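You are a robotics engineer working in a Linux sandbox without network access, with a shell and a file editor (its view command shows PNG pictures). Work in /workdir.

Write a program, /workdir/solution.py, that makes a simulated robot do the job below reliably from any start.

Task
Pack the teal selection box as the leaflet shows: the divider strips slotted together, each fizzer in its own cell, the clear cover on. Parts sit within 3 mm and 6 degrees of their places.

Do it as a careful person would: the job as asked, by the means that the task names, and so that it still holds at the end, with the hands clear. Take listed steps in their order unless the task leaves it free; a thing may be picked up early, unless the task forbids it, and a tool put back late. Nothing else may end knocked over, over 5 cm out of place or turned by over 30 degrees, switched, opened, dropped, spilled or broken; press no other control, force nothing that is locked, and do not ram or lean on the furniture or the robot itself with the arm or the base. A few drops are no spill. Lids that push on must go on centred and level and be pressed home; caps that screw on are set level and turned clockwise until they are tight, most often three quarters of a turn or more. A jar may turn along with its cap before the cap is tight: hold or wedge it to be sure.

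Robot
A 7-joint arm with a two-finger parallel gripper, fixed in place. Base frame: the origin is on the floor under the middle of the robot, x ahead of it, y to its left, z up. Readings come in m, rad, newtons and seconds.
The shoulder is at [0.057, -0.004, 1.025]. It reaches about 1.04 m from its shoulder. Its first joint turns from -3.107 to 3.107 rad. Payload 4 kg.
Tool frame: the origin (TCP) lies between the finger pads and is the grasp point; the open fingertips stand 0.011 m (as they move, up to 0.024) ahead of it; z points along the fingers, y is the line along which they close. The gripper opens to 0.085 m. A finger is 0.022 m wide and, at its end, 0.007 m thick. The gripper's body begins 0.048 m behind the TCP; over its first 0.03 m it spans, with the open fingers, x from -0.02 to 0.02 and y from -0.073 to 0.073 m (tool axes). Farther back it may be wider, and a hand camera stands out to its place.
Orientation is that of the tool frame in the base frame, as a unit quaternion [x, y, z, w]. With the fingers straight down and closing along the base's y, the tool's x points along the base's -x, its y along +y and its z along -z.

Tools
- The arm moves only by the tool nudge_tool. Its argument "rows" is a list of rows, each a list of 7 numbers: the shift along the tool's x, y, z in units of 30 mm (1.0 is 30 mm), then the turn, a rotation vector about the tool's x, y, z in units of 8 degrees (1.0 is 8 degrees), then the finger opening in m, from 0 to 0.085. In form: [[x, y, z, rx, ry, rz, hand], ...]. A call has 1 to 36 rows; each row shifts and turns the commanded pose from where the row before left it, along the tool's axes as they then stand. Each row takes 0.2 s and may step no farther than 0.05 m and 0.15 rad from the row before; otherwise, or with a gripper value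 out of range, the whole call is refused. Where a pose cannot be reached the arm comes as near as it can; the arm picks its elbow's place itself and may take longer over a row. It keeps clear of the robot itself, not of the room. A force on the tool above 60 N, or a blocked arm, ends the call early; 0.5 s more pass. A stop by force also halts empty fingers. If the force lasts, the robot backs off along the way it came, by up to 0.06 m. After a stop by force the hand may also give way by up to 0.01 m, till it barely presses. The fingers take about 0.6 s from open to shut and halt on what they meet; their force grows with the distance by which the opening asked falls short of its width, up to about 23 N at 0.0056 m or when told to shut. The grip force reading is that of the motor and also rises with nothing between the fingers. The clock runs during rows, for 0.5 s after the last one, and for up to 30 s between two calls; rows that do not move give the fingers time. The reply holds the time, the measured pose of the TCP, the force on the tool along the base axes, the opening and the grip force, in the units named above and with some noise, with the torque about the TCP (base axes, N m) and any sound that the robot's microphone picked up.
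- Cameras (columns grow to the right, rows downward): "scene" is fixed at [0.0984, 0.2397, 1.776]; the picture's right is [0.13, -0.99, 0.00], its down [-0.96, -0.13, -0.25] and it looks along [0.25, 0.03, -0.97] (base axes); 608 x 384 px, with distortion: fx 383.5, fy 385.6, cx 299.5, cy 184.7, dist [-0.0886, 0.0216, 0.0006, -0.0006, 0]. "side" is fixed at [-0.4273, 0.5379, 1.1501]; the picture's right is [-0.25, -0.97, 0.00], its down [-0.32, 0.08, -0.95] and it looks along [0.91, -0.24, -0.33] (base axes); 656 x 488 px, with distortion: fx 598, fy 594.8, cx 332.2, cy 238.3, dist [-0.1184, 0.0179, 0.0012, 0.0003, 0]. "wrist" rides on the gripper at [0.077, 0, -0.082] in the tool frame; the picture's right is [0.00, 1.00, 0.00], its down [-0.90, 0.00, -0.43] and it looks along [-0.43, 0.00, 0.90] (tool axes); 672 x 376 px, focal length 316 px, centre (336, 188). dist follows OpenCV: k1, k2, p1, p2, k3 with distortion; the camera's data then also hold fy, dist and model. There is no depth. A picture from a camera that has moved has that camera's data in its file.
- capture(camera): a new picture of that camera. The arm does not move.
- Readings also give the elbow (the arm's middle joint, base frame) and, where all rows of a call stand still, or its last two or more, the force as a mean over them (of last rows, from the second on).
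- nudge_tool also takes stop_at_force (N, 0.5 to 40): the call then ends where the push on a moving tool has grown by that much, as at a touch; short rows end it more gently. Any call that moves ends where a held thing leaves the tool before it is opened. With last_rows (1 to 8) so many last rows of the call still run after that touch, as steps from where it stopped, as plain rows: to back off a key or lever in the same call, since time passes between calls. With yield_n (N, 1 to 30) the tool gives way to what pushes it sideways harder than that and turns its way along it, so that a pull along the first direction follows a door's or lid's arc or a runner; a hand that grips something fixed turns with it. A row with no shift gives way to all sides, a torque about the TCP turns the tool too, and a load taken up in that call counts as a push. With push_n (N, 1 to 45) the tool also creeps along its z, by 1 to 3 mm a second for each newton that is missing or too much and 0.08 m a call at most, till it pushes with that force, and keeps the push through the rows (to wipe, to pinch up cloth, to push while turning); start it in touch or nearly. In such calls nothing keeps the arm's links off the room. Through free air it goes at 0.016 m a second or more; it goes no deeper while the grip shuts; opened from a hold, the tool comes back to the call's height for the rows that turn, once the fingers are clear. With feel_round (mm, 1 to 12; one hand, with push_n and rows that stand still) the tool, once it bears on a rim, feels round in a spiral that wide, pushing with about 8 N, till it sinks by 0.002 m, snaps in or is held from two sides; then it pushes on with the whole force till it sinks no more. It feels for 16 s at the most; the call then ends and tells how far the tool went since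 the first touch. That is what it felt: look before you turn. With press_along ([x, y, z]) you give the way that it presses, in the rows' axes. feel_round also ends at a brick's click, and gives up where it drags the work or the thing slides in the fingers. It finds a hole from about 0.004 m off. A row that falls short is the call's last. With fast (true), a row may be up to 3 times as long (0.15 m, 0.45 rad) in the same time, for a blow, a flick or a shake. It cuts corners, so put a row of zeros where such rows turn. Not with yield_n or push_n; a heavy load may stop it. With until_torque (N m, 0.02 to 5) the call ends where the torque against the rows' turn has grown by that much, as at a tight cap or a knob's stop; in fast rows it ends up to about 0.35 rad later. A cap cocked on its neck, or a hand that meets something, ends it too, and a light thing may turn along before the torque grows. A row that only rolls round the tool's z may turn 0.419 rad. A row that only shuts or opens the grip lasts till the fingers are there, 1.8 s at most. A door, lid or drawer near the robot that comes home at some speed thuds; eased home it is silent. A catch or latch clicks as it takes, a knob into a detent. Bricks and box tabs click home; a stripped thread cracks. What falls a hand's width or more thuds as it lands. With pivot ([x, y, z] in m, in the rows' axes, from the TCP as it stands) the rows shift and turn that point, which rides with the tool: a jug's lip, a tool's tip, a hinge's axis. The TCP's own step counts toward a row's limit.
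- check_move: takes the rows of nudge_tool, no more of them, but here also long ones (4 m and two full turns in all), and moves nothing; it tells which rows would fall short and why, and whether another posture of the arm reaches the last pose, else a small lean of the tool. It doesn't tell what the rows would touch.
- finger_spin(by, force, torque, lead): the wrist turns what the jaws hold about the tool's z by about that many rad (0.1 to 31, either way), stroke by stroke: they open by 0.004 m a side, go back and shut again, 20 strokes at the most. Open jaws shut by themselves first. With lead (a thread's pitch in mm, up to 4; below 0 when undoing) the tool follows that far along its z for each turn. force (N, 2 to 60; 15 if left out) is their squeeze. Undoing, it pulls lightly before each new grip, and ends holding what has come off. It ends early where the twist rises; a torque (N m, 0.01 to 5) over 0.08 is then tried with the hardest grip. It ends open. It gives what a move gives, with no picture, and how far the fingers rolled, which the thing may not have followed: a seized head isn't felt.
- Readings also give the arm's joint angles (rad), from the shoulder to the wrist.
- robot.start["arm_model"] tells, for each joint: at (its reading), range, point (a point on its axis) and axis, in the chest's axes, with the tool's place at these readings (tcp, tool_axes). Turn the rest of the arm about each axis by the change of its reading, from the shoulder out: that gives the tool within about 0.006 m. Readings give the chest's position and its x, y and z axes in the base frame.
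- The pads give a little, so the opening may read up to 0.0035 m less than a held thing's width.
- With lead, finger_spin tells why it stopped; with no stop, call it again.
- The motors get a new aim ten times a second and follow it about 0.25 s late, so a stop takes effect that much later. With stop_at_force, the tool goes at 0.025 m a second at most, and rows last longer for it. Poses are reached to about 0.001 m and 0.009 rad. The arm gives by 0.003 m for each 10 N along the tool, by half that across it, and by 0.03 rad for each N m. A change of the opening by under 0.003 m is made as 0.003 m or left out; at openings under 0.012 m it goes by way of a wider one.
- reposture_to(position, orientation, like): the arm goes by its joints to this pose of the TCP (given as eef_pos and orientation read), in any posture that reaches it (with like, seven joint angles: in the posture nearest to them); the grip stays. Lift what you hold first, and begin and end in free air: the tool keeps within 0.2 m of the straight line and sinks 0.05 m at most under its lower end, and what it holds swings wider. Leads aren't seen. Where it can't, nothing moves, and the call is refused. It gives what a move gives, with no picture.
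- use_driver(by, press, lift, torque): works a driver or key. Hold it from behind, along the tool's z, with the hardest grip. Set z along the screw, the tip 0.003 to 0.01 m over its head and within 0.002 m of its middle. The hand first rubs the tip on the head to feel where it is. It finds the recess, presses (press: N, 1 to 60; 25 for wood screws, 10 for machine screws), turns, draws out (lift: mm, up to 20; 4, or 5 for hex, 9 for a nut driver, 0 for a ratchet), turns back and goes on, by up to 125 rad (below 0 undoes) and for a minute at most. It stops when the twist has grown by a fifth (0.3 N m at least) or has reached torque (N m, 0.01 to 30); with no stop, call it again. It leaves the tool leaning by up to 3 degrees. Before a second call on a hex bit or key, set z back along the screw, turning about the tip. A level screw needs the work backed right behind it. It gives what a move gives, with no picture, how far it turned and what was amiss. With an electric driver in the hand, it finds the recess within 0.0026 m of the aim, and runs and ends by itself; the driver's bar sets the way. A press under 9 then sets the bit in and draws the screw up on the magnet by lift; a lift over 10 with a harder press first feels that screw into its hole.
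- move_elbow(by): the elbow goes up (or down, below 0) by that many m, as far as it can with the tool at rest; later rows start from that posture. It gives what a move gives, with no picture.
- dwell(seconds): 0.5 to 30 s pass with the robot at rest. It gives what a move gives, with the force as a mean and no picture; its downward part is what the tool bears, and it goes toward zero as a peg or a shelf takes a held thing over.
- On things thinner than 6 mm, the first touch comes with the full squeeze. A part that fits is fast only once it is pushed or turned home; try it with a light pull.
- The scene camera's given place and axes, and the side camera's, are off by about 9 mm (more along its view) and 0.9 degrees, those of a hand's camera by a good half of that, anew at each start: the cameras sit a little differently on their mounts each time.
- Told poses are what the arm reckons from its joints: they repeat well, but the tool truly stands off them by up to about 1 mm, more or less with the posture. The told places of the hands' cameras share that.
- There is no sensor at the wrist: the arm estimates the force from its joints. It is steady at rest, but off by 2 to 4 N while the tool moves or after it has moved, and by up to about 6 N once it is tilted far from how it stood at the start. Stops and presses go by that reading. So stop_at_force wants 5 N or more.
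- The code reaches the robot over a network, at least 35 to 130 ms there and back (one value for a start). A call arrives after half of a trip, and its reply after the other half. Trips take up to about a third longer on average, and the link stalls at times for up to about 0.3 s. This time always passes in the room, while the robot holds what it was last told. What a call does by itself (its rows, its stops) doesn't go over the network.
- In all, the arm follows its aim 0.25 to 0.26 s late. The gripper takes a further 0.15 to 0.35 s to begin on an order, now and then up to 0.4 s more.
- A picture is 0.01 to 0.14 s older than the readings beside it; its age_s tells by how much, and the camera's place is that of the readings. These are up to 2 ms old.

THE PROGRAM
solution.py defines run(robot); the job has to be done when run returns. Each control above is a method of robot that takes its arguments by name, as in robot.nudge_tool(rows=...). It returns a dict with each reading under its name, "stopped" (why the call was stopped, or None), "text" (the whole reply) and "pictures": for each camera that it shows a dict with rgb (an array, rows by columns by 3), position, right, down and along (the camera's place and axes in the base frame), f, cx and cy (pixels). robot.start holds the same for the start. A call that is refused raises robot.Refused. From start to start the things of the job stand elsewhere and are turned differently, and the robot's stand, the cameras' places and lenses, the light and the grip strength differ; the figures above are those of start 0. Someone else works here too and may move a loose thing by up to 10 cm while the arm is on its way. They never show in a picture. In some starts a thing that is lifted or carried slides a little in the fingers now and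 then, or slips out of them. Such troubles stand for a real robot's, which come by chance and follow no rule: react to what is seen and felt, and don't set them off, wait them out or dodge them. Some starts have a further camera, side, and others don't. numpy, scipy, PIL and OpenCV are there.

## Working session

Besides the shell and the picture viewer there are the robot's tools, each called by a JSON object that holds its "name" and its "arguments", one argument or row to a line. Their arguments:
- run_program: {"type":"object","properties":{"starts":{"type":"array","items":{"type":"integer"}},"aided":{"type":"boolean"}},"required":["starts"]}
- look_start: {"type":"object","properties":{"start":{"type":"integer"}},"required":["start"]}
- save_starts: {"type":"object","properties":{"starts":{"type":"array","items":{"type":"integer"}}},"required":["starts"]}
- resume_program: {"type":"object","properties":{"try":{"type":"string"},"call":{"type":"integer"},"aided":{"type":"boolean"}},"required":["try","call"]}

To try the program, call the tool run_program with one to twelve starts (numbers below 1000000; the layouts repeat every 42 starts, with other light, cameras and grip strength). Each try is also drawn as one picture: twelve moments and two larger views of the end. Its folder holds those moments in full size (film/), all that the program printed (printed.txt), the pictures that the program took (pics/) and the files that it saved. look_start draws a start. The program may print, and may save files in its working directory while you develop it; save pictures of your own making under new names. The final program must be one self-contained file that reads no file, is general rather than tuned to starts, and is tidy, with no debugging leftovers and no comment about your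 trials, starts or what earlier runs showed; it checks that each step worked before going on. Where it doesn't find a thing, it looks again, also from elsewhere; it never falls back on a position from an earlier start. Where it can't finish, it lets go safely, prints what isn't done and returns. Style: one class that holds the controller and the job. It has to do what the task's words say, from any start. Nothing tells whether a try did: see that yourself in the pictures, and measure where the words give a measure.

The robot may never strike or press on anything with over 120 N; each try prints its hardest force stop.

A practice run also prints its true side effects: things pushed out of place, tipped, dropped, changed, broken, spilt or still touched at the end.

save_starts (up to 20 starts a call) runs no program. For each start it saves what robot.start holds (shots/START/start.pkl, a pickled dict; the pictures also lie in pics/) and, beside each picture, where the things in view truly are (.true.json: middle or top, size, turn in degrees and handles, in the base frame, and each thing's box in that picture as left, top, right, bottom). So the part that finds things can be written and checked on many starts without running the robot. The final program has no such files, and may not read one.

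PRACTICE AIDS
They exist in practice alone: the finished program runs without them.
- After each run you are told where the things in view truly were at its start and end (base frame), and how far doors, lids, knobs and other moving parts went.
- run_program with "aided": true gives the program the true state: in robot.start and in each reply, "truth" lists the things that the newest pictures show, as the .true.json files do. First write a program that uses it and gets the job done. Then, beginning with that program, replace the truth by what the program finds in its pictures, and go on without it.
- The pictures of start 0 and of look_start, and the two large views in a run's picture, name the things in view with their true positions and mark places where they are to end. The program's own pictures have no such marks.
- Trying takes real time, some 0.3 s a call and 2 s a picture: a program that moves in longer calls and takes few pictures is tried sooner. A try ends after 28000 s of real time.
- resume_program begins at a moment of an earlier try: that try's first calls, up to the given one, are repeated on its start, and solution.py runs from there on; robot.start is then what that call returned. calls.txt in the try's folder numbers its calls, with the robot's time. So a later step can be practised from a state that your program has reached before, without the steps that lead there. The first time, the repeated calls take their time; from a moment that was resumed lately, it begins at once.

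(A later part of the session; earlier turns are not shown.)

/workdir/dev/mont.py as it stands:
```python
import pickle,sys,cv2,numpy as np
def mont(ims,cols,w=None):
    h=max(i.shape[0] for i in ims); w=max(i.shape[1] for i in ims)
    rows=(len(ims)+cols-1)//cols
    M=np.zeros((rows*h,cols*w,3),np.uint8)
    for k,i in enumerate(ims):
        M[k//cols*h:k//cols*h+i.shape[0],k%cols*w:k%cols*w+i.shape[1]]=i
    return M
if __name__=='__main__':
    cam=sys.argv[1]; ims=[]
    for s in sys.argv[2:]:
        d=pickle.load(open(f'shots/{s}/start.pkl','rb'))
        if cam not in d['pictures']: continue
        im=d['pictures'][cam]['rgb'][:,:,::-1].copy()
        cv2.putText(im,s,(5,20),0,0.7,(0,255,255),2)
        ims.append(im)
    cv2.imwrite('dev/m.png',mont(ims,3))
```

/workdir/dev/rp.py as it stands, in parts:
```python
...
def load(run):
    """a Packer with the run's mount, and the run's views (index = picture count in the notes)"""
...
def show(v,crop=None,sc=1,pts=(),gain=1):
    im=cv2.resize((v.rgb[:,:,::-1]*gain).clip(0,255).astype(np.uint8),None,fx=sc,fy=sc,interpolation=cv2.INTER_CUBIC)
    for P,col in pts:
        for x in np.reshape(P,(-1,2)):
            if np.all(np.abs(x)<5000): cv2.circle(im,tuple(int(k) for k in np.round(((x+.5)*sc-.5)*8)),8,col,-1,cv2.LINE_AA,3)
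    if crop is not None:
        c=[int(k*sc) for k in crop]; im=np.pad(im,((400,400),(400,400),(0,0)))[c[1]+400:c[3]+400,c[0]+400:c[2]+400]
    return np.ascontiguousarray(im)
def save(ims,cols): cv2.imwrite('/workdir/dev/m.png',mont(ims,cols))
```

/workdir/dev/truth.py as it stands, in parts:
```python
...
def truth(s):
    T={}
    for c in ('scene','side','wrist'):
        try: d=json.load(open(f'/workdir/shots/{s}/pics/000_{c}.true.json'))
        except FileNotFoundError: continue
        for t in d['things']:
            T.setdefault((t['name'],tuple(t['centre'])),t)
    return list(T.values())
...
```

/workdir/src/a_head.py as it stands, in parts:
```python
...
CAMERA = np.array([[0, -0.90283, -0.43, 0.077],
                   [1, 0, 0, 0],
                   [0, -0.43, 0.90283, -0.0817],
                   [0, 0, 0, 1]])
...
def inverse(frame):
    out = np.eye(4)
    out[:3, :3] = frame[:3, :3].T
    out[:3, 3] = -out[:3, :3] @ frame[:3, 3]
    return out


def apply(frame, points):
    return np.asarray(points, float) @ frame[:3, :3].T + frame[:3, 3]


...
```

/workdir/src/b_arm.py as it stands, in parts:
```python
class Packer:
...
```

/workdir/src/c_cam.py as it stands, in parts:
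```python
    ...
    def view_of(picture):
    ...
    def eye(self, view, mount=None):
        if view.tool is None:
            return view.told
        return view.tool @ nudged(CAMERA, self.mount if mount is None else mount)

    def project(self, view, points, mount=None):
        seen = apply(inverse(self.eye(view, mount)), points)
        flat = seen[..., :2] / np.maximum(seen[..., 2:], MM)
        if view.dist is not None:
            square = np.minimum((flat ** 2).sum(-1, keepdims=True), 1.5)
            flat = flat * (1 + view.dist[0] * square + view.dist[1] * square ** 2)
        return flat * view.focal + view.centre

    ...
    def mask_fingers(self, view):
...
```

```bash
cd /workdir; cat src/e_strip.py src/z_run.py dev/hooks.py dev/build.sh dev/rp.py dev/truth.py
```

```text
    # ------------------------------------------------------------------ the dividers

    def seek_strip(self, length):
        half, side = length / 2, STRIP_THICK / 2
        stops = [-half, half]
        if length == LONG:
            stops = np.sort(np.r_[stops, grid([-PITCH, 0, PITCH], [-0.0026, 0.0026]).sum(1)])
        lines = []
        for a, b in np.reshape(stops, (-1, 2)):
            lines += [((a + 0.003, s * side, 0), (b - 0.003, s * side, 0), (0, s, 0), int((b - a) / 0.004)) for s in (1, -1)]
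            lines += [((x, -side / 3, 0), (x, side / 3, 0), (s, 0, 0), 4) for x, s in ((a, -1), (b, 1))]
        outline = segments(lines)
        return lambda view, frame, reach: self.edges(view, frame, outline, white_cue, reach)

    def find_rack(self):
        """Finds the strips on their board, by the pattern of their top edges."""
        for across in (0.3, 0.2, 0.4, -0.3):
            point = self.box[:3, 3] + across * self.leaflet[:3, 0] - 0.04 * self.leaflet[:3, 1]
            self.travel(self.aim(point, 0.36, yaw_of(self.leaflet) - np.pi / 2, 0.3), 0.15)
            view = self.look()
            rgb, free, places = self.plan_view(view, point, 0.25, BOARD + STRIP_HEIGHT, 0.0012)
            low = np.log(rgb.min(-1) + 20)
            ridge = ramp(low - cv2.morphologyEx(low, cv2.MORPH_OPEN, np.ones((6, 6))), 0.05, 0.35) * free
            patches = [(x, y + d, length / 2, 0.0015, w) for length, x, y in RACK
                       for d, w in ((0, 0.25), (0.008, -0.06), (-0.008, -0.06))]
            score, frame = self.match(ridge, places, patches, yaw_of(self.leaflet) + np.arange(-24, 25, 1.5) * DEG)
            self.note("rack", score, frame)
            if score > 0.4:
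                self.strips = [SimpleNamespace(length=length, frame=frame @ pose(x, y)) for length, x, y in RACK]
                return
        raise RuntimeError("the divider strips were not found")

    def strip_grasps(self, frame, length):
        """The two tool poses on a strip; a short one is held beside its slot."""
        aside = PITCH / 2 if length == SHORT else 0
        return [frame @ pose(yaw=flip) @ hand_pose((aside, 0, finger_reach(0) - 0.012), 0) for flip in (0, np.pi)]

    def strain(self, tool):
        """How far the wrist is wound from the middle of its range at a pose."""
        return abs(wrap(heading_of(tool) - np.arctan2(tool[1, 3], tool[0, 3]) + np.pi))

    def pick_strip(self, strip):
        """Takes a strip from its clips; gives its pose in the tool frame."""
        seek = self.seek_strip(strip.length)
        flip = int(np.argmin([self.strain(g) for g in self.strip_grasps(strip.frame, strip.length)]))
        self.opening = 0.014
        for back, up, doubt in ((0.05, 0.07, 0.006), (0.012, 0.026, 0.002)):
            grasp = self.strip_grasps(strip.frame, strip.length)[flip]
            self.travel(grasp @ pose(x=back, z=-up), 0.11 if up > 0.05 else 0)
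            frame, share = self.fit([self.look()], strip.frame, seek, (doubt, doubt, 0, 0, 0, 6 * doubt), (8, 5, 3, 3))
            self.note("strip", share, inverse(strip.frame) @ frame)
            if share < 0.5:
                return None
            strip.frame = frame
        grasp = self.strip_grasps(strip.frame, strip.length)[flip]
        self.move(grasp @ pose(z=-0.016), step=0.02)
        self.move(grasp, step=0.004, stop_at_force=8)
        self.grip(0)
        self.note("gripped", self.reading["grip_width"], self.reading["finger_force"], inverse(grasp) @ self.tool)
        held = inverse(self.tool) @ strip.frame
        self.move(self.tool @ pose(z=-0.014), step=0.005)
        self.move(self.tool @ pose(z=-0.045), step=0.02)
        return held

    def see_strip(self, view, strip, held):
        frame, share = self.fit([view], view.tool @ held, self.seek_strip(strip.length),
                                (0.004, 0.001, 0.0003, 0, 0, 0.01), (10, 5, 3, 3))
        self.note("held", share, inverse(view.tool @ held) @ frame, inverse(view.tool) @ frame)
        return inverse(view.tool) @ frame if share > 0.5 else None

    def insert_strip(self, strip, held, place):
        seats = [place @ pose(yaw=flip) @ inverse(held) for flip in (0, np.pi)]
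        flip = int(np.argmin([self.strain(self.box @ s) for s in seats])) * np.pi
        seat = lambda: self.box @ place @ pose(yaw=flip) @ inverse(held)
        self.travel(seat() @ pose(x=0.04, z=-0.07), 0.085)
        view = self.look()
        self.watch_box(view)
        held = self.see_strip(view, strip, held)
        self.move(seat() @ pose(z=-0.04), seat() @ pose(z=-0.027), step=0.02)
        view = self.look()
        self.watch_box(view, 0.001)
        held = self.see_strip(view, strip, held)
        self.settle(seat() @ pose(z=-0.016), strip.length / 2, 0.0003)
        self.note("settled", inverse(seat()) @ self.tool)
        view = self.look()
        self.note("settled", inverse(seat()) @ self.tool)
        self.move(self.tool @ pose(z=0.0175), step=0.0015, stop_at_force=6)
        self.note("pressed", inverse(seat()) @ self.tool, self.reading["stopped"], self.reading["ft_force"], self.reading["moment"])
        view = self.look()
        self.watch_box(view, 0.001)
        self.see_strip(view, strip, held)
        self.grip(0.014)
        self.move(self.tool @ pose(z=-0.03), self.tool @ pose(x=0.04, z=-0.07), step=0.015)
        view = self.look()
        self.watch_box(view)
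        frame, share = self.fit([view], self.box @ place, self.seek_strip(strip.length), (0.002, 0.002, 0, 0, 0, 0.02), (5, 3, 3))
        self.note("in box", share, inverse(self.box @ place) @ frame)

    def fit_dividers(self):
        self.find_rack()
        places = [pose(z=RIM)] + [pose(x, 0, RIM, np.pi / 2) for x in (0, -PITCH, PITCH)]
        for strip, place in zip(self.strips, places):
            held = self.pick_strip(strip)
            self.insert_strip(strip, held, place)

    def run(self):
        self.take_stock()
        self.fit_dividers()


def run(robot):
    Packer(robot).run()


# ---- development hooks
import pickle as _pk, time as _tm
def _fmt(a):
    if isinstance(a, np.ndarray) and a.shape == (4, 4):
        return "<%.1f %.1f %.1f | %.2f %.2f %.2f>" % (*(a[:3, 3] * 1e3), *(rotvec(a) / DEG))
    if isinstance(a, (np.ndarray, list, tuple)):
        return "[" + " ".join(_fmt(x) for x in a) + "]"
    if isinstance(a, (float, np.floating)):
        return "%.4g" % a if abs(a) < 0.1 else "%.2f" % a
    return str(a)
class _Rec:
    def __init__(s, robot):
        s._r = robot; s.start = robot.start; s.Refused = robot.Refused; s.log = []; s.n = 0; s.pics = 0
    def __getattr__(s, name):
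        def call(**kw):
            out = getattr(s._r, name)(**kw); s.n += 1
            keep = dict(out); keep["pictures"] = {c: {k: v for k, v in p.items() if k != "rgb"} for c, p in out["pictures"].items()}
            s.pics += bool(keep["pictures"])
            s.log.append((name, kw, keep))
            if out.get("stopped"): _note(None, "STOP", out["stopped"])
            if "sound" in out["text"] or "hear" in out["text"]: _note(None, "SOUND", [l for l in out["text"].split("\n") if "sound" in l or "hear" in l])
            return out
        return call
_LOG = []; _REC = [None]
def _note(self, *a):
    r = _REC[0]
    _LOG.append("%d/%d " % (r.n, r.pics) + " ".join(_fmt(x) for x in a) if r else " ".join(_fmt(x) for x in a))
    if not r: print(_LOG[-1])
Packer.note = _note
def run(robot):
    rec = _REC[0] = _Rec(robot); t0 = _tm.time(); p = Packer(rec)
    try:
        _main(p)
    finally:
        open("notes.txt", "w").write("\n".join(_LOG) + "\n")
        _pk.dump(dict(log=rec.log, mount=p.mount, start={k: v for k, v in robot.start.items() if k != "pictures"}), open("log.pkl", "wb"))
        print("real %.0f s, cpu %.0f s, %d pictures" % (_tm.time() - t0, _tm.process_time(), rec.pics))
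def _main(p):
    p.run()
#!/bin/bash
cd /workdir; cat src/*.py dev/hooks.py $1 > solution.py; cat src/*.py dev/hooks.py > dev/sol.py; python3 -c "import ast;ast.parse(open('solution.py').read())"
import sys,pickle,glob,json,time; sys.path.insert(0,'/workdir/dev')
import sol
from sol import *
from mont import mont
from types import SimpleNamespace as NS
np.set_printoptions(precision=3,suppress=True,linewidth=200)
F=sol._fmt
def load(run):
    """a Packer with the run's mount, and the run's views (index = picture count in the notes)"""
    d=glob.glob('/workdir/runs/%s_*'%run)[0]; L=pickle.load(open(d+'/log.pkl','rb'))
    fs=[f for f in sorted(glob.glob(d+'/pics/*.png')) if '/000_' not in f]
    p=Packer(NS(start=L['start'])); p.mount=L['mount']; V=[None]; rd=L['start']
    for name,kw,out in L['log']:
        if 'eef_pos' in out: rd=out
        for c,pic in out['pictures'].items():
            pic=dict(pic); pic['rgb']=cv2.imread(fs[len(V)-1])[:,:,::-1]
            v=p.view_of(pic); v.truth=out.get('truth'); v.reading=rd; v.file=fs[len(V)-1]
            if c=='wrist':
                v.tool=v.told@inverse(CAMERA); v.opening=rd['grip_width']; p.mask_fingers(v)
            V.append(v)
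    p.L=L
    return p,V
def show(v,crop=None,sc=1,pts=(),gain=1):
    im=cv2.resize((v.rgb[:,:,::-1]*gain).clip(0,255).astype(np.uint8),None,fx=sc,fy=sc,interpolation=cv2.INTER_CUBIC)
    for P,col in pts:
        for x in np.reshape(P,(-1,2)):
            if np.all(np.abs(x)<5000): cv2.circle(im,tuple(int(k) for k in np.round(((x+.5)*sc-.5)*8)),8,col,-1,cv2.LINE_AA,3)
    if crop is not None:
        c=[int(k*sc) for k in crop]; im=np.pad(im,((400,400),(400,400),(0,0)))[c[1]+400:c[3]+400,c[0]+400:c[2]+400]
    return np.ascontiguousarray(im)
def save(ims,cols): cv2.imwrite('/workdir/dev/m.png',mont(ims,cols))
import json,glob,pickle
def truth(s):
    T={}
    for c in ('scene','side','wrist'):
        try: d=json.load(open(f'/workdir/shots/{s}/pics/000_{c}.true.json'))
        except FileNotFoundError: continue
        for t in d['things']:
            T.setdefault((t['name'],tuple(t['centre'])),t)
    return list(T.values())
if __name__=='__main__':
    for s in list(range(45))+[84]:
        T=truth(s); d=pickle.load(open(f'/workdir/shots/{s}/start.pkl','rb'))
        o=f'{s:2d} '
        for n in ('selection box','selection box cover','strip and cover board','leaflet','fizzer board'):
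            for t in T:
                if t['name']==n: o+=f"{n[-5:]} {t['centre']} {t['yaw']:.0f}/{t['tilt']} | "
        print(o, 'tilt:',[(t['name'][:3],t['tilt']) for t in T if 'fizzer' in t['name'] and t['tilt']>0])
```

```bash
cd /workdir; cat runs/010_start0/notes.txt; ls runs/010_start0; python3 - <<'E'
import json
d=json.load(open('shots/0/pics/000_scene.true.json'))
print(d.keys())
for t in d['things']: print(t)
E
```

```text
15/8 calibration [4.46 5.01 1.52] [0.92 -0.58 -0.53] [0.88 0.96 0.89 0.72 0.87 0.79] 0.20 <464.6 359.2 740.0 | 0.00 0.00 136.59>
17/9 label 0.88 0
19/10 rack 0.87 <639.6 84.8 769.5 | 0.00 0.00 -46.81>
21/11 strip 0.98 <-0.2 -0.7 0.0 | -0.00 0.00 0.79>
23/12 strip 0.98 <0.2 0.1 0.0 | 0.00 0.00 0.03>
26/12 gripped 0.0024 17.60 <-0.3 -0.5 -0.6 | 0.19 0.17 -0.10>
30/13 box 0.67 <2.0 -0.5 0.0 | 0.00 -0.00 0.04>
30/13 held 0.71 <0.8 0.3 0.1 | 0.00 -0.00 0.04> <1.0 0.3 12.9 | 179.80 0.09 0.26>
32/14 box 0.77 <0.0 0.2 0.0 | 0.00 -0.00 -0.02>
32/14 held 0.86 <-0.2 -0.0 0.1 | 0.00 -0.00 0.08> <0.8 0.3 12.7 | 179.80 -0.03 0.26>
35/14 settled <-0.1 0.0 -16.0 | -0.05 -0.10 -0.03>
36/15 settled <-0.4 0.3 -16.1 | -0.05 -0.10 -0.03>
37/15 STOP stopped in row 11: the force on the tool changed by as much as was asked; the commanded pose now lies on the row's line, as far along as the tool got
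37/15 pressed <-0.3 0.2 -5.0 | 0.08 0.22 -0.14> stopped in row 11: the force on the tool changed by as much as was asked; the commanded pose now lies on the row's line, as far along as the tool got [0 1.00 2.70] [-0.14 -0.17 0.12]
38/16 box 1.00 <0.0 -0.3 0.0 | 0.00 -0.00 0.08>
38/16 held 0.71 <-1.8 0.0 0.1 | 0.00 -0.00 0.01> <-1.0 0.3 12.7 | 179.80 -0.05 0.26>
41/17 box 0.70 <0.2 0.1 0.0 | 0.00 -0.00 -0.10>
41/17 in box 0.81 <-1.5 0.1 0.0 | 0.00 -0.00 0.56>
43/18 strip 0.93 <0.8 -1.0 0.0 | 0.00 0.00 0.84>
45/19 strip 0.93 <0.5 -0.1 0.0 | 0.00 0.00 -0.04>
48/19 gripped 0.0024 17.60 <-0.5 -0.4 -0.1 | 0.26 0.02 0.00>
52/20 box 0.91 <-0.2 1.1 0.0 | -0.00 0.00 -0.12>
52/20 held 0.52 <0.6 -0.3 0.0 | -0.00 -0.00 0.28> <27.1 0.8 12.4 | 179.74 -0.44 0.03>
54/21 box 0.92 <-0.3 -0.1 0.0 | -0.00 0.00 0.19>
54/21 held 0.64 <0.0 0.1 0.0 | 0.00 0.00 -0.14> <27.2 0.6 12.4 | 179.74 -0.21 0.03>
60/21 settled <-0.6 -0.1 -15.6 | -0.17 -0.23 0.21>
61/22 settled <-0.7 0.1 -15.5 | -0.17 -0.23 0.21>
62/22 pressed <-1.1 -0.1 1.9 | -0.17 -0.23 0.21> None [-0.10 1.20 1.90] [-0.20 -0.08 0.20]
63/23 box 0.79 <-0.0 -1.0 0.0 | -0.00 -0.00 0.09>
63/23 held 0.97 <-0.4 0.5 0.0 | -0.00 -0.00 0.31> <26.7 0.2 12.4 | 179.74 -0.70 0.03>
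66/24 box 0.97 <-0.4 -0.1 0.0 | -0.00 0.00 -0.02>
66/24 in box 1.00 <0.1 0.2 0.0 | 0.00 0.00 0.10>
68/25 strip 0.93 <0.8 0.1 0.0 | 0.00 0.00 0.98>
70/26 strip 0.93 <0.4 -0.4 0.0 | 0.00 0.00 -0.18>
73/26 gripped 0.0024 17.30 <-0.1 0.5 0.7 | -0.12 0.30 0.05>
77/27 box 0.95 <0.1 0.1 -0.0 | -0.00 0.00 -0.01>
77/27 held 0.62 <0.6 -1.2 0.0 | 0.00 0.00 0.22> <26.7 0.7 11.7 | -179.88 0.42 -0.47>
79/28 box 0.95 <0.1 0.2 0.0 | -0.00 0.00 0.12>
79/28 held 0.64 <0.0 -0.1 0.0 | 0.00 0.00 0.13> <26.7 0.7 11.6 | -179.88 0.62 -0.47>
85/28 settled <-0.4 0.1 -15.5 | 0.24 0.00 -0.13>
86/29 settled <-0.7 0.2 -15.6 | 0.24 0.00 -0.13>
87/29 pressed <-0.4 -0.3 2.0 | 0.24 0.00 -0.13> None [0 0.90 1.90] [-0.07 -0.09 0.24]
88/30 box 0.96 <-0.3 -0.5 0.0 | -0.00 -0.00 0.19>
88/30 held 0.93 <-0.5 0.6 0.0 | 0.00 0.00 0.08> <26.2 0.1 11.6 | -179.88 0.75 -0.47>
91/31 box 0.97 <-0.4 -0.3 -0.0 | -0.00 0.00 -0.18>
91/31 in box 1.00 <-0.2 -0.2 0.0 | 0.00 0.00 -0.61>
93/32 strip 0.93 <0.8 -1.2 0.0 | -0.00 0.00 0.79>
95/33 strip 0.92 <0.5 -0.1 0.0 | 0.00 0.00 -0.03>
98/33 gripped 0.0024 17.00 <-0.0 -0.6 0.5 | 0.47 -0.07 0.11>
102/34 box 0.94 <0.0 -0.7 0.0 | -0.00 0.00 0.19>
102/34 held 0.53 <1.0 -0.1 0.0 | -0.00 -0.00 0.28> <27.0 0.8 11.7 | 179.53 -0.61 -0.11>
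104/35 box 0.85 <-0.2 -0.2 0.0 | -0.00 0.00 0.11>
104/35 held 0.69 <-0.0 0.1 0.0 | -0.00 -0.00 0.56> <27.0 0.7 11.7 | 179.53 -1.49 -0.11>
105/35 settled <-0.2 -0.1 -16.3 | -0.23 -0.20 -0.03>
106/36 settled <-0.1 0.3 -16.3 | -0.23 -0.20 -0.03>
107/36 STOP stopped in row 5: the force on the tool changed by as much as was asked; the commanded pose now lies on the row's line, as far along as the tool got
107/36 pressed <0.2 0.5 -11.8 | -0.23 -0.20 -0.03> stopped in row 5: the force on the tool changed by as much as was asked; the commanded pose now lies on the row's line, as far along as the tool got [-0.60 1.30 2.20] [-0.24 -0.10 0.14]
108/37 box 0.83 <0.3 -0.4 0.0 | -0.00 0.00 -0.39>
108/37 held 0.79 <-0.1 0.1 0.0 | 0.00 0.00 -0.03> <26.9 0.5 11.7 | 179.53 -1.45 -0.11>
111/38 box 0.97 <-0.0 0.3 0.0 | -0.00 0.00 0.05>
111/38 in box 0.93 <0.8 -0.8 0.0 | 0.00 0.00 -0.55>
calls.txt
film
film.png
log.pkl
notes.txt
pics
printed.txt
solution.py
dict_keys(['time_s', 'things'])
{'name': 'selection box', 'centre': [0.465, 0.358, 0.754], 'size': [0.224, 0.122, 0.028], 'yaw': -44.0, 'tilt': 0, 'foot_top_z': [0.74, 0.768], 'box': [237, 105, 326, 186]}
{'name': 'long divider strip', 'centre': [0.64, 0.084, 0.758], 'size': [0.206, 0.003, 0.022], 'yaw': -46.0, 'tilt': 0, 'foot_top_z': [0.747, 0.769], 'box': [356, 77, 413, 120]}
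{'name': 'selection box cover', 'centre': [0.697, 0.138, 0.774], 'size': [0.22, 0.118, 0.053], 'yaw': -46.0, 'tilt': 0, 'foot_top_z': [0.747, 0.8], 'box': [325, 42, 411, 114]}
{'name': 'short divider strip', 'centre': [0.581, 0.112, 0.758], 'size': [0.104, 0.003, 0.022], 'yaw': -46.0, 'tilt': 0, 'foot_top_z': [0.747, 0.769], 'box': [358, 103, 388, 127]}
{'name': 'short divider strip', 'centre': [0.665, 0.024, 0.758], 'size': [0.104, 0.003, 0.022], 'yaw': -46.0, 'tilt': 0, 'foot_top_z': [0.747, 0.769], 'box': [391, 82, 420, 105]}
{'name': 'short divider strip', 'centre': [0.607, 0.052, 0.758], 'size': [0.104, 0.003, 0.022], 'yaw': -46.0, 'tilt': 0, 'foot_top_z': [0.747, 0.769], 'box': [380, 106, 400, 121]}
{'name': 'heart fizzer', 'centre': [0.25, 0.479, 0.763], 'size': [0.037, 0.033, 0.032], 'yaw': -51.0, 'tilt': 0, 'foot_top_z': [0.747, 0.779], 'box': [216, 204, 231, 219]}
{'name': 'star fizzer', 'centre': [0.388, 0.497, 0.763], 'size': [0.038, 0.037, 0.032], 'yaw': 32.0, 'tilt': 0, 'foot_top_z': [0.747, 0.779], 'box': [220, 154, 235, 170]}
{'name': 'egg fizzer', 'centre': [0.186, 0.436, 0.754], 'size': [0.031, 0.038, 0.032], 'yaw': 125.0, 'tilt': 90, 'foot_top_z': [0.734, 0.774], 'box': [228, 231, 245, 247]}
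{'name': 'round fizzer', 'centre': [0.167, 0.556, 0.763], 'size': [0.035, 0.035, 0.032], 'yaw': -99.0, 'tilt': 0, 'foot_top_z': [0.747, 0.779], 'box': [183, 233, 197, 247]}
{'name': 'clover fizzer', 'centre': [0.315, 0.533, 0.763], 'size': [0.038, 0.038, 0.032], 'yaw': -51.0, 'tilt': 0, 'foot_top_z': [0.747, 0.779], 'box': [203, 179, 217, 194]}
{'name': 'flower fizzer', 'centre': [0.263, 0.576, 0.763], 'size': [0.033, 0.037, 0.032], 'yaw': 74.0, 'tilt': 0, 'foot_top_z': [0.747, 0.779], 'box': [182, 196, 198, 211]}
{'name': 'square fizzer', 'centre': [0.327, 0.603, 0.76], 'size': [0.031, 0.031, 0.032], 'yaw': -49.0, 'tilt': 22, 'foot_top_z': [0.739, 0.781], 'box': [177, 170, 194, 187]}
{'name': 'hexagon fizzer', 'centre': [0.248, 0.646, 0.763], 'size': [0.034, 0.039, 0.032], 'yaw': 147.0, 'tilt': 0, 'foot_top_z': [0.747, 0.779], 'box': [155, 197, 173, 213]}
{'name': 'strip and cover board', 'centre': [0.669, 0.111, 0.748], 'size': [0.24, 0.204, 0.016], 'yaw': -46.0, 'tilt': 0, 'foot_top_z': [0.74, 0.755], 'box': [322, 44, 422, 139]}
```

View /workdir/start0/pics/000_scene.png

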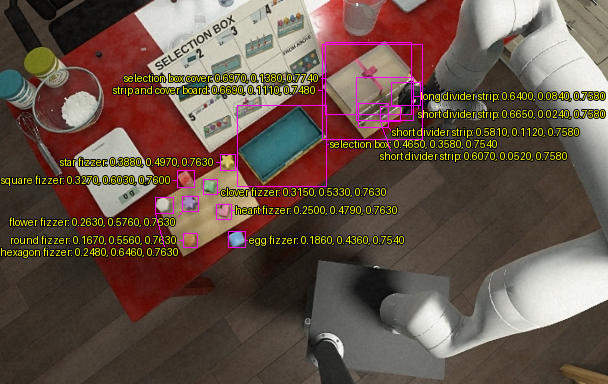

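```bash
cd /workdir; cat > dev/t5.py <<'E'
from rp import *
p,V=load('010')
save([show(V[i]) for i in (13,14,15,16,34,35,36,37)],2)
E
cd dev; python3 t5.py
```

```text
(no output)
```

View /workdir/dev/m.png

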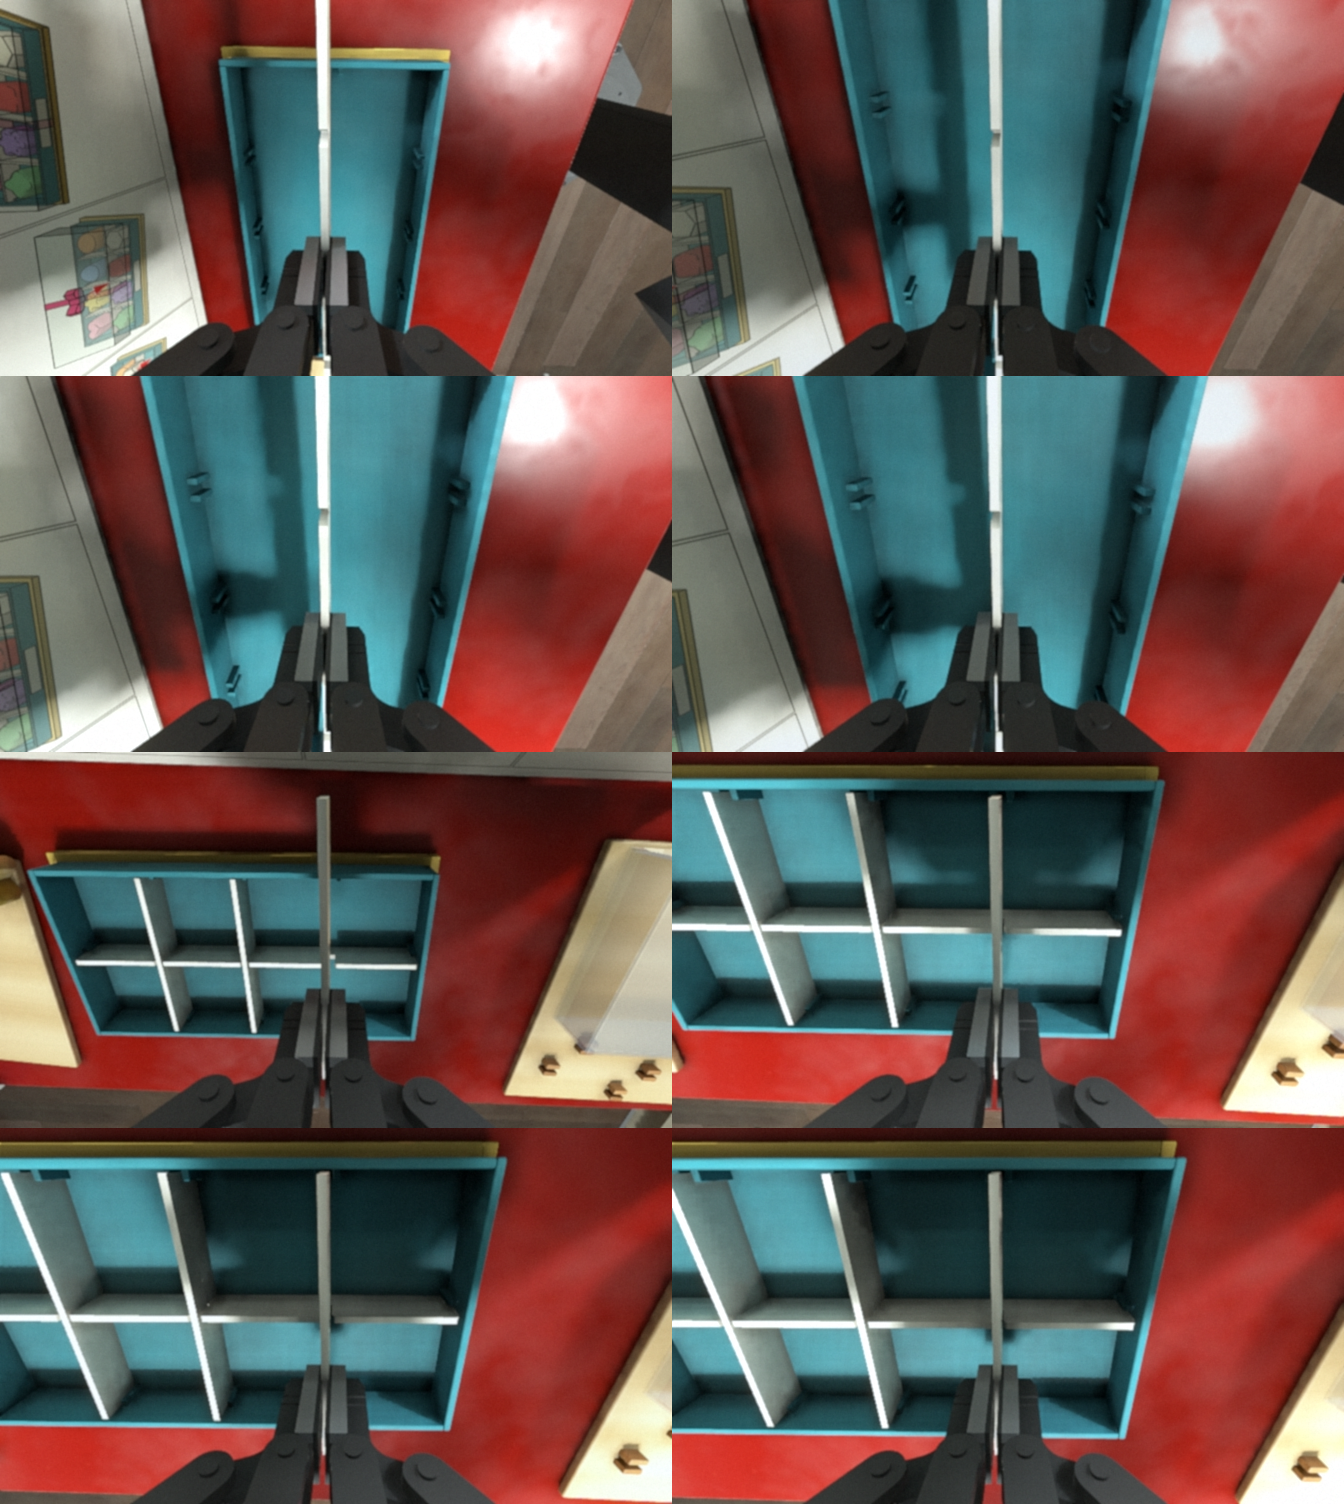

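```bash
cd /workdir; python3 - <<'E'
import pickle
L=pickle.load(open('runs/007_start0/log.pkl','rb'))
print(type(L),len(L))
for i,e in enumerate(L):
    if isinstance(e,dict): print(i,{k:(v if k=='tag' else type(v).__name__) for k,v in e.items()} if i==0 else e.get('tag'))
    else: print(i,[type(x).__name__ if not isinstance(x,str) else x for x in e])
E
cat dev/vis.py | head -60; cat dev/mp.py dev/mont.py; ls runs/007_start0/pics | head -80
```

```text
<class 'list'> 41
0 {'tag': 'survey', 'pic': 'dict', 'read': 'dict', 'truth': 'list'}
1 box
2 box
3 box
4 box
5 box
6 box
7 box
8 box
9 box
10 box
11 box
12 box
13 box
14 rib
15 rib
16 strips
17 strips
18 strips
19 strips
20 strips
21 strips
22 strips
23 cover
24 cover
25 cover
26 cover
27 cover
28 fizz
29 fizz
30 fizz
31 fizz
32 fizz
33 fizz
34 fizz
35 fizz
36 hand
37 hand
38 hand
39 hand
40 hand
import pickle, numpy as np, cv2
from scipy.spatial.transform import Rotation as Rot
from scipy.optimize import least_squares
np.set_printoptions(precision=4,suppress=True,linewidth=200)
CAM_P=np.array([0.077,0,-0.0817])
_a=np.arcsin(0.43)
CAM_R=np.array([[0,1,0],[-np.cos(_a),0,-np.sin(_a)],[-np.sin(_a),0,np.cos(_a)]]).T
def rz(a): 
    c,s=np.cos(a),np.sin(a); return np.array([[c,-s,0],[s,c,0],[0,0,1.]])
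def rv(v): return cv2.Rodrigues(np.array(v,float))[0]
class View:
    def __init__(s,pic,mount=np.zeros(6)):
        s.rgb=pic['rgb'].astype(np.float32); s.f=pic['f']; s.c=np.array([pic['cx'],pic['cy']])-0.5
        U,_,V=np.linalg.svd(np.array([pic['right'],pic['down'],pic['along']]).T)
        s.R=U@V@CAM_R.T; s.p=np.array(pic['position'])-s.R@CAM_P; s.mount=mount
    def cam(s,m=None):
        m=s.mount if m is None else m
        return s.R@rv(m[3:6])@CAM_R, s.p+s.R@(CAM_P+m[:3])
    def proj(s,P,m=None):
        R,p=s.cam(m); Q=(P-p)@R
        return Q[...,:2]/np.maximum(Q[...,2:],1e-3)*s.f+s.c
    def ray(s,px):
        R,p=s.cam(); px=np.asarray(px,float)
        return np.concatenate([(px-s.c)/s.f,np.ones(px.shape[:-1]+(1,))],-1)@R.T
    def hit(s,px,z):
        d=s.ray(px); p=s.cam()[1]
        return p+d*((z-p[2])/d[...,2:])
def samp(im,px):
    px=px.astype(np.float32)
    return cv2.remap(im,px[...,0],px[...,1],cv2.INTER_LINEAR,borderMode=cv2.BORDER_REPLICATE)
def teal(rgb):
    r,g,b=np.moveaxis(rgb,-1,0)
    return np.clip(((np.minimum(g,b)-r)/(g+b+r+12)-0.02)/0.08,0,1)
def search(v,P,T,out,mask,reach):
    """out: a point-wise direction that leads out of the thing"""
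    x=v.proj(P); t=v.proj(P+1e-4*T)-x; t/=np.linalg.norm(t,axis=1,keepdims=True)+1e-12
    n=t[:,::-1]*[1,-1]; n*=np.sign(np.sum(n*(v.proj(P+1e-4*out)-x),1))[:,None]
    s=np.arange(-reach-3,reach+3.01,0.5)
    G=x[:,None]+s[None,:,None]*n[:,None]
    prof=sum(samp(v.rgb,G+k*t[:,None]) for k in(-1.5,0,1.5))/3
    m=mask(prof)
    gm=(m[:,:-10]+m[:,2:-8]-m[:,8:-2]-m[:,10:])/2
    k=np.argmax(gm-0.01*np.abs(s[5:-5]),1); i=np.arange(len(k)); q=gm[i,k]; k=k+5
    g=np.linalg.norm(prof[:,2:]-prof[:,:-2],axis=2); g=np.pad(g,((0,0),(1,1)))
    w=np.clip(k[:,None]+np.arange(-4,5),1,len(s)-2); k=w[i,np.argmax(g[i[:,None],w],1)]
    w=np.clip(k[:,None]+np.arange(-3,4),1,len(s)-2); gw=np.maximum(g[i[:,None],w]-0.5*g[i,k][:,None],0)+1e-9
    d=(gw*s[w]).sum(1)/gw.sum(1)
    h,wd=v.rgb.shape[:2]
    ok=(q>0.55)&(x[:,0]>4)&(x[:,0]<wd-5)&(x[:,1]>4)&(x[:,1]<h-5)
    return x+d[:,None]*n,n,ok
def draw(v,segs,sc=1,crop=None,col=(0,255,255)):
    im=cv2.resize(v.rgb[:,:,::-1].clip(0,255).astype(np.uint8),None,fx=sc,fy=sc,interpolation=cv2.INTER_CUBIC)
    for S in segs:
        x=(v.proj(np.array(S,float))+0.5)*sc-0.5
        cv2.polylines(im,[np.round(x*16).astype(np.int32)],False,col,1,cv2.LINE_AA,4)
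    if crop: im=im[crop[1]*sc:crop[3]*sc,crop[0]*sc:crop[2]*sc]
    return im
def ortho(v,origin,ax,ay,xr,yr,res):
    X,Y=np.meshgrid(np.arange(xr[0],xr[1],res),np.arange(yr[1],yr[0],-res))
    px=v.proj(origin+X[...,None]*ax+Y[...,None]*ay).astype(np.float32)
import sys,cv2,glob
sys.path.insert(0,'/workdir/dev')
from mont import mont
# usage: mp.py cols scale files...
cols=int(sys.argv[1]); sc=float(sys.argv[2]); ims=[]
for f in sys.argv[3:]:
    im=cv2.imread(f); im=cv2.resize(im,None,fx=sc,fy=sc,interpolation=cv2.INTER_CUBIC if sc>1 else cv2.INTER_AREA)
    cv2.putText(im,f.split('/')[-1][:-4],(5,18),0,0.55,(0,255,255),2); ims.append(im)
cv2.imwrite('/workdir/dev/m.png',mont(ims,cols))
import pickle,sys,cv2,numpy as np
def mont(ims,cols,w=None):
    h=max(i.shape[0] for i in ims); w=max(i.shape[1] for i in ims)
    rows=(len(ims)+cols-1)//cols
    M=np.zeros((rows*h,cols*w,3),np.uint8)
    for k,i in enumerate(ims):
        M[k//cols*h:k//cols*h+i.shape[0],k%cols*w:k%cols*w+i.shape[1]]=i
    return M
if __name__=='__main__':
    cam=sys.argv[1]; ims=[]
    for s in sys.argv[2:]:
        d=pickle.load(open(f'shots/{s}/start.pkl','rb'))
        if cam not in d['pictures']: continue
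        im=d['pictures'][cam]['rgb'][:,:,::-1].copy()
        cv2.putText(im,s,(5,20),0,0.7,(0,255,255),2)
        ims.append(im)
    cv2.imwrite('dev/m.png',mont(ims,3))
000_scene.json
000_scene.png
000_side.json
000_side.png
000_wrist.json
000_wrist.png
009_wrist.json
009_wrist.png
011_wrist.json
011_wrist.png
014_wrist.json
014_wrist.png
016_wrist.json
016_wrist.png
019_wrist.json
019_wrist.png
021_wrist.json
021_wrist.png
023_wrist.json
023_wrist.png
026_wrist.json
026_wrist.png
028_wrist.json
028_wrist.png
031_wrist.json
031_wrist.png
033_wrist.json
033_wrist.png
035_wrist.json
035_wrist.png
038_wrist.json
038_wrist.png
040_wrist.json
040_wrist.png
042_wrist.json
042_wrist.png
045_wrist.json
045_wrist.png
048_wrist.json
048_wrist.png
051_wrist.json
051_wrist.png
053_wrist.json
053_wrist.png
055_wrist.json
055_wrist.png
058_wrist.json
058_wrist.png
060_wrist.json
060_wrist.png
062_wrist.json
062_wrist.png
065_wrist.json
065_wrist.png
067_wrist.json
067_wrist.png
069_wrist.json
069_wrist.png
072_wrist.json
072_wrist.png
074_wrist.json
074_wrist.png
079_wrist.json
079_wrist.png
081_wrist.json
081_wrist.png
084_wrist.json
084_wrist.png
086_wrist.json
086_wrist.png
088_wrist.json
088_wrist.png
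091_wrist.json
091_wrist.png
093_wrist.json
093_wrist.png
095_wrist.json
095_wrist.png
098_wrist.json
098_wrist.png
```

```bash
cd /workdir; cat >> dev/rp.py <<'E'
def load7():
    L=pickle.load(open('/workdir/runs/007_start0/log.pkl','rb'))
    p=Packer(NS(start=L[0]['read'])); p.mount=np.load('/workdir/dev/q0.npy')[:6]; V=[]
    for e in L:
        v=p.view_of(e['pic']); v.tool=v.told@inverse(CAMERA); v.opening=e['read']['grip_width']; v.truth=e['truth']; v.tag=e['tag']; p.mask_fingers(v); V.append(v)
    return p,V
E
cat > dev/t5.py <<'E'
from rp import *
p,V=load7()
print(p.mount)
save([show(V[i]) for i in range(28,36)],2)
E
cd dev; python3 t5.py
```

```text
[ 0.004  0.005  0.002  0.012 -0.006 -0.003]
```

View /workdir/dev/m.png

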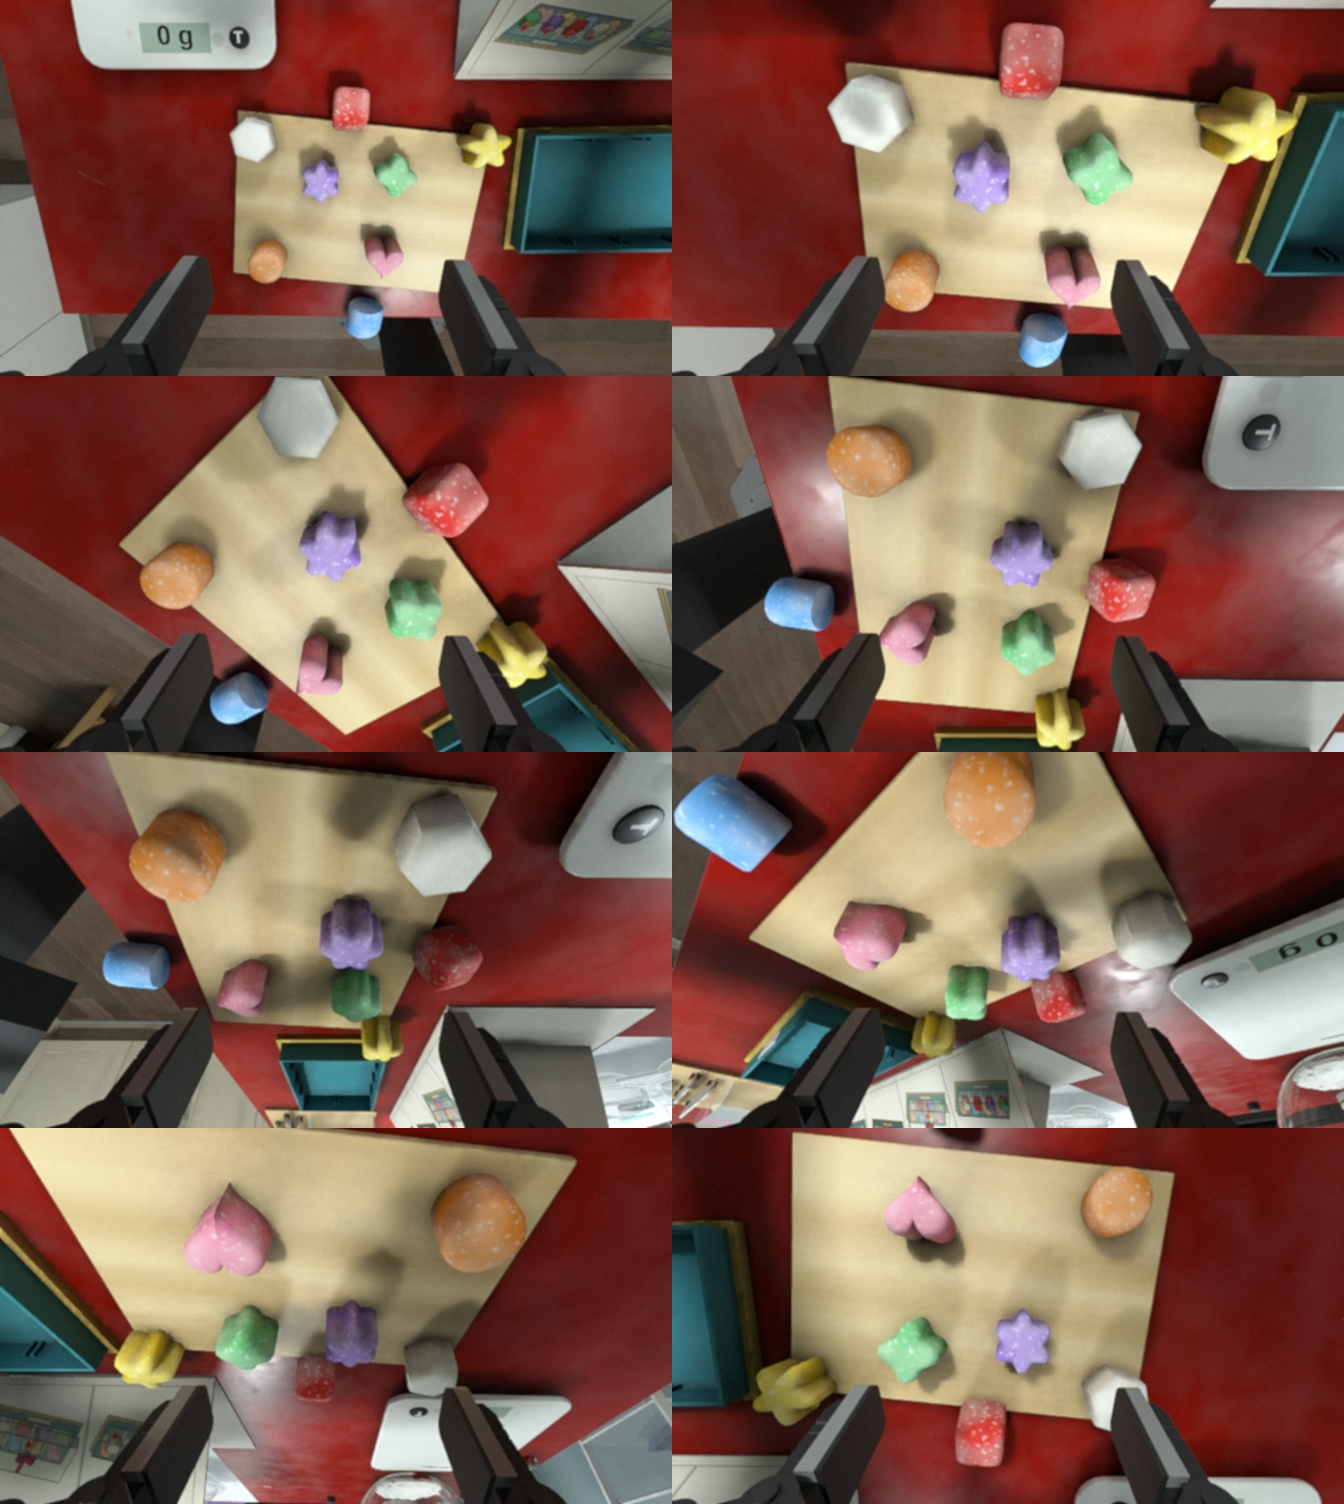

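```bash
cd /workdir; cat > dev/shape.py <<'E'
from rp import *
p,V=load7()
T={t['name'].split()[0]:t for v in V[28:36] for t in v.truth['things' ] if 'fizzer' in t['name'] and 'board' not in t['name']} if isinstance(V[28].truth,dict) else {t['name'].split()[0]:t for v in V[28:36] for t in v.truth if 'fizzer' in t['name'] and 'board' not in t['name']}
def chroma(rgb):
    l=np.log(rgb+12); return np.stack([l[...,0]-l[...,1],l[...,2]-l[...,1]],-1)
if __name__=='__main__':
    ims=[]
    for n,t in T.items():
        c=np.array(t['centre']); print(n,t['yaw'],t['size'])
        for v in V[28:36]:
            x=p.project(v,c); d=apply(inverse(p.eye(v)),c)[2]; r=0.034/d*316
            M=np.array([[r/80,0,x[0]-r],[0,r/80,x[1]-r]])
            ims.append(cv2.warpAffine(v.rgb[:,:,::-1].astype(np.uint8),M,(160,160),flags=cv2.INTER_CUBIC|cv2.WARP_INVERSE_MAP))
    save(ims,8)
E
cd dev; python3 shape.py
```

```text
heart -51.0 [0.037, 0.033, 0.032]
star 32.0 [0.038, 0.037, 0.032]
egg 125.0 [0.031, 0.038, 0.032]
round -99.0 [0.035, 0.035, 0.032]
clover -51.0 [0.038, 0.038, 0.032]
flower 74.0 [0.033, 0.037, 0.032]
square -49.0 [0.031, 0.031, 0.032]
hexagon 147.0 [0.034, 0.039, 0.032]
```

View /workdir/dev/m.png

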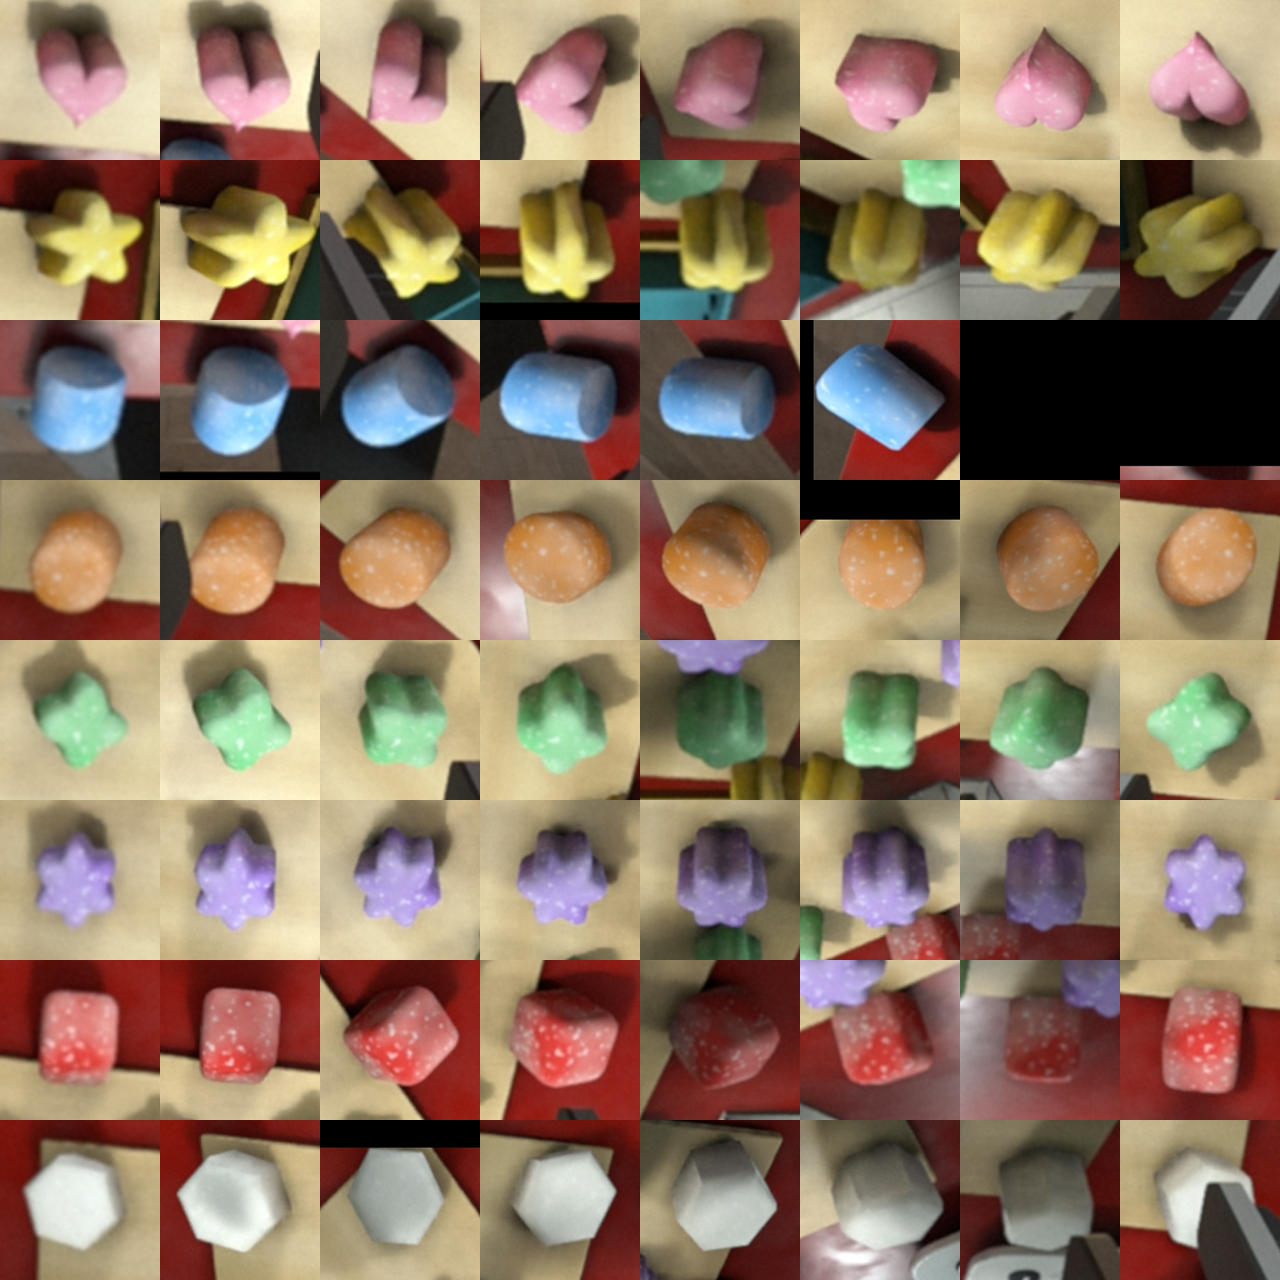

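```bash
cd /workdir; cat > dev/t5.py <<'E'
from rp import *
p,V=load7()
save([show(V[i]) for i in (23,24,25,26,27,17)],2)
E
cd dev; python3 t5.py
```

```text
(no output)
```

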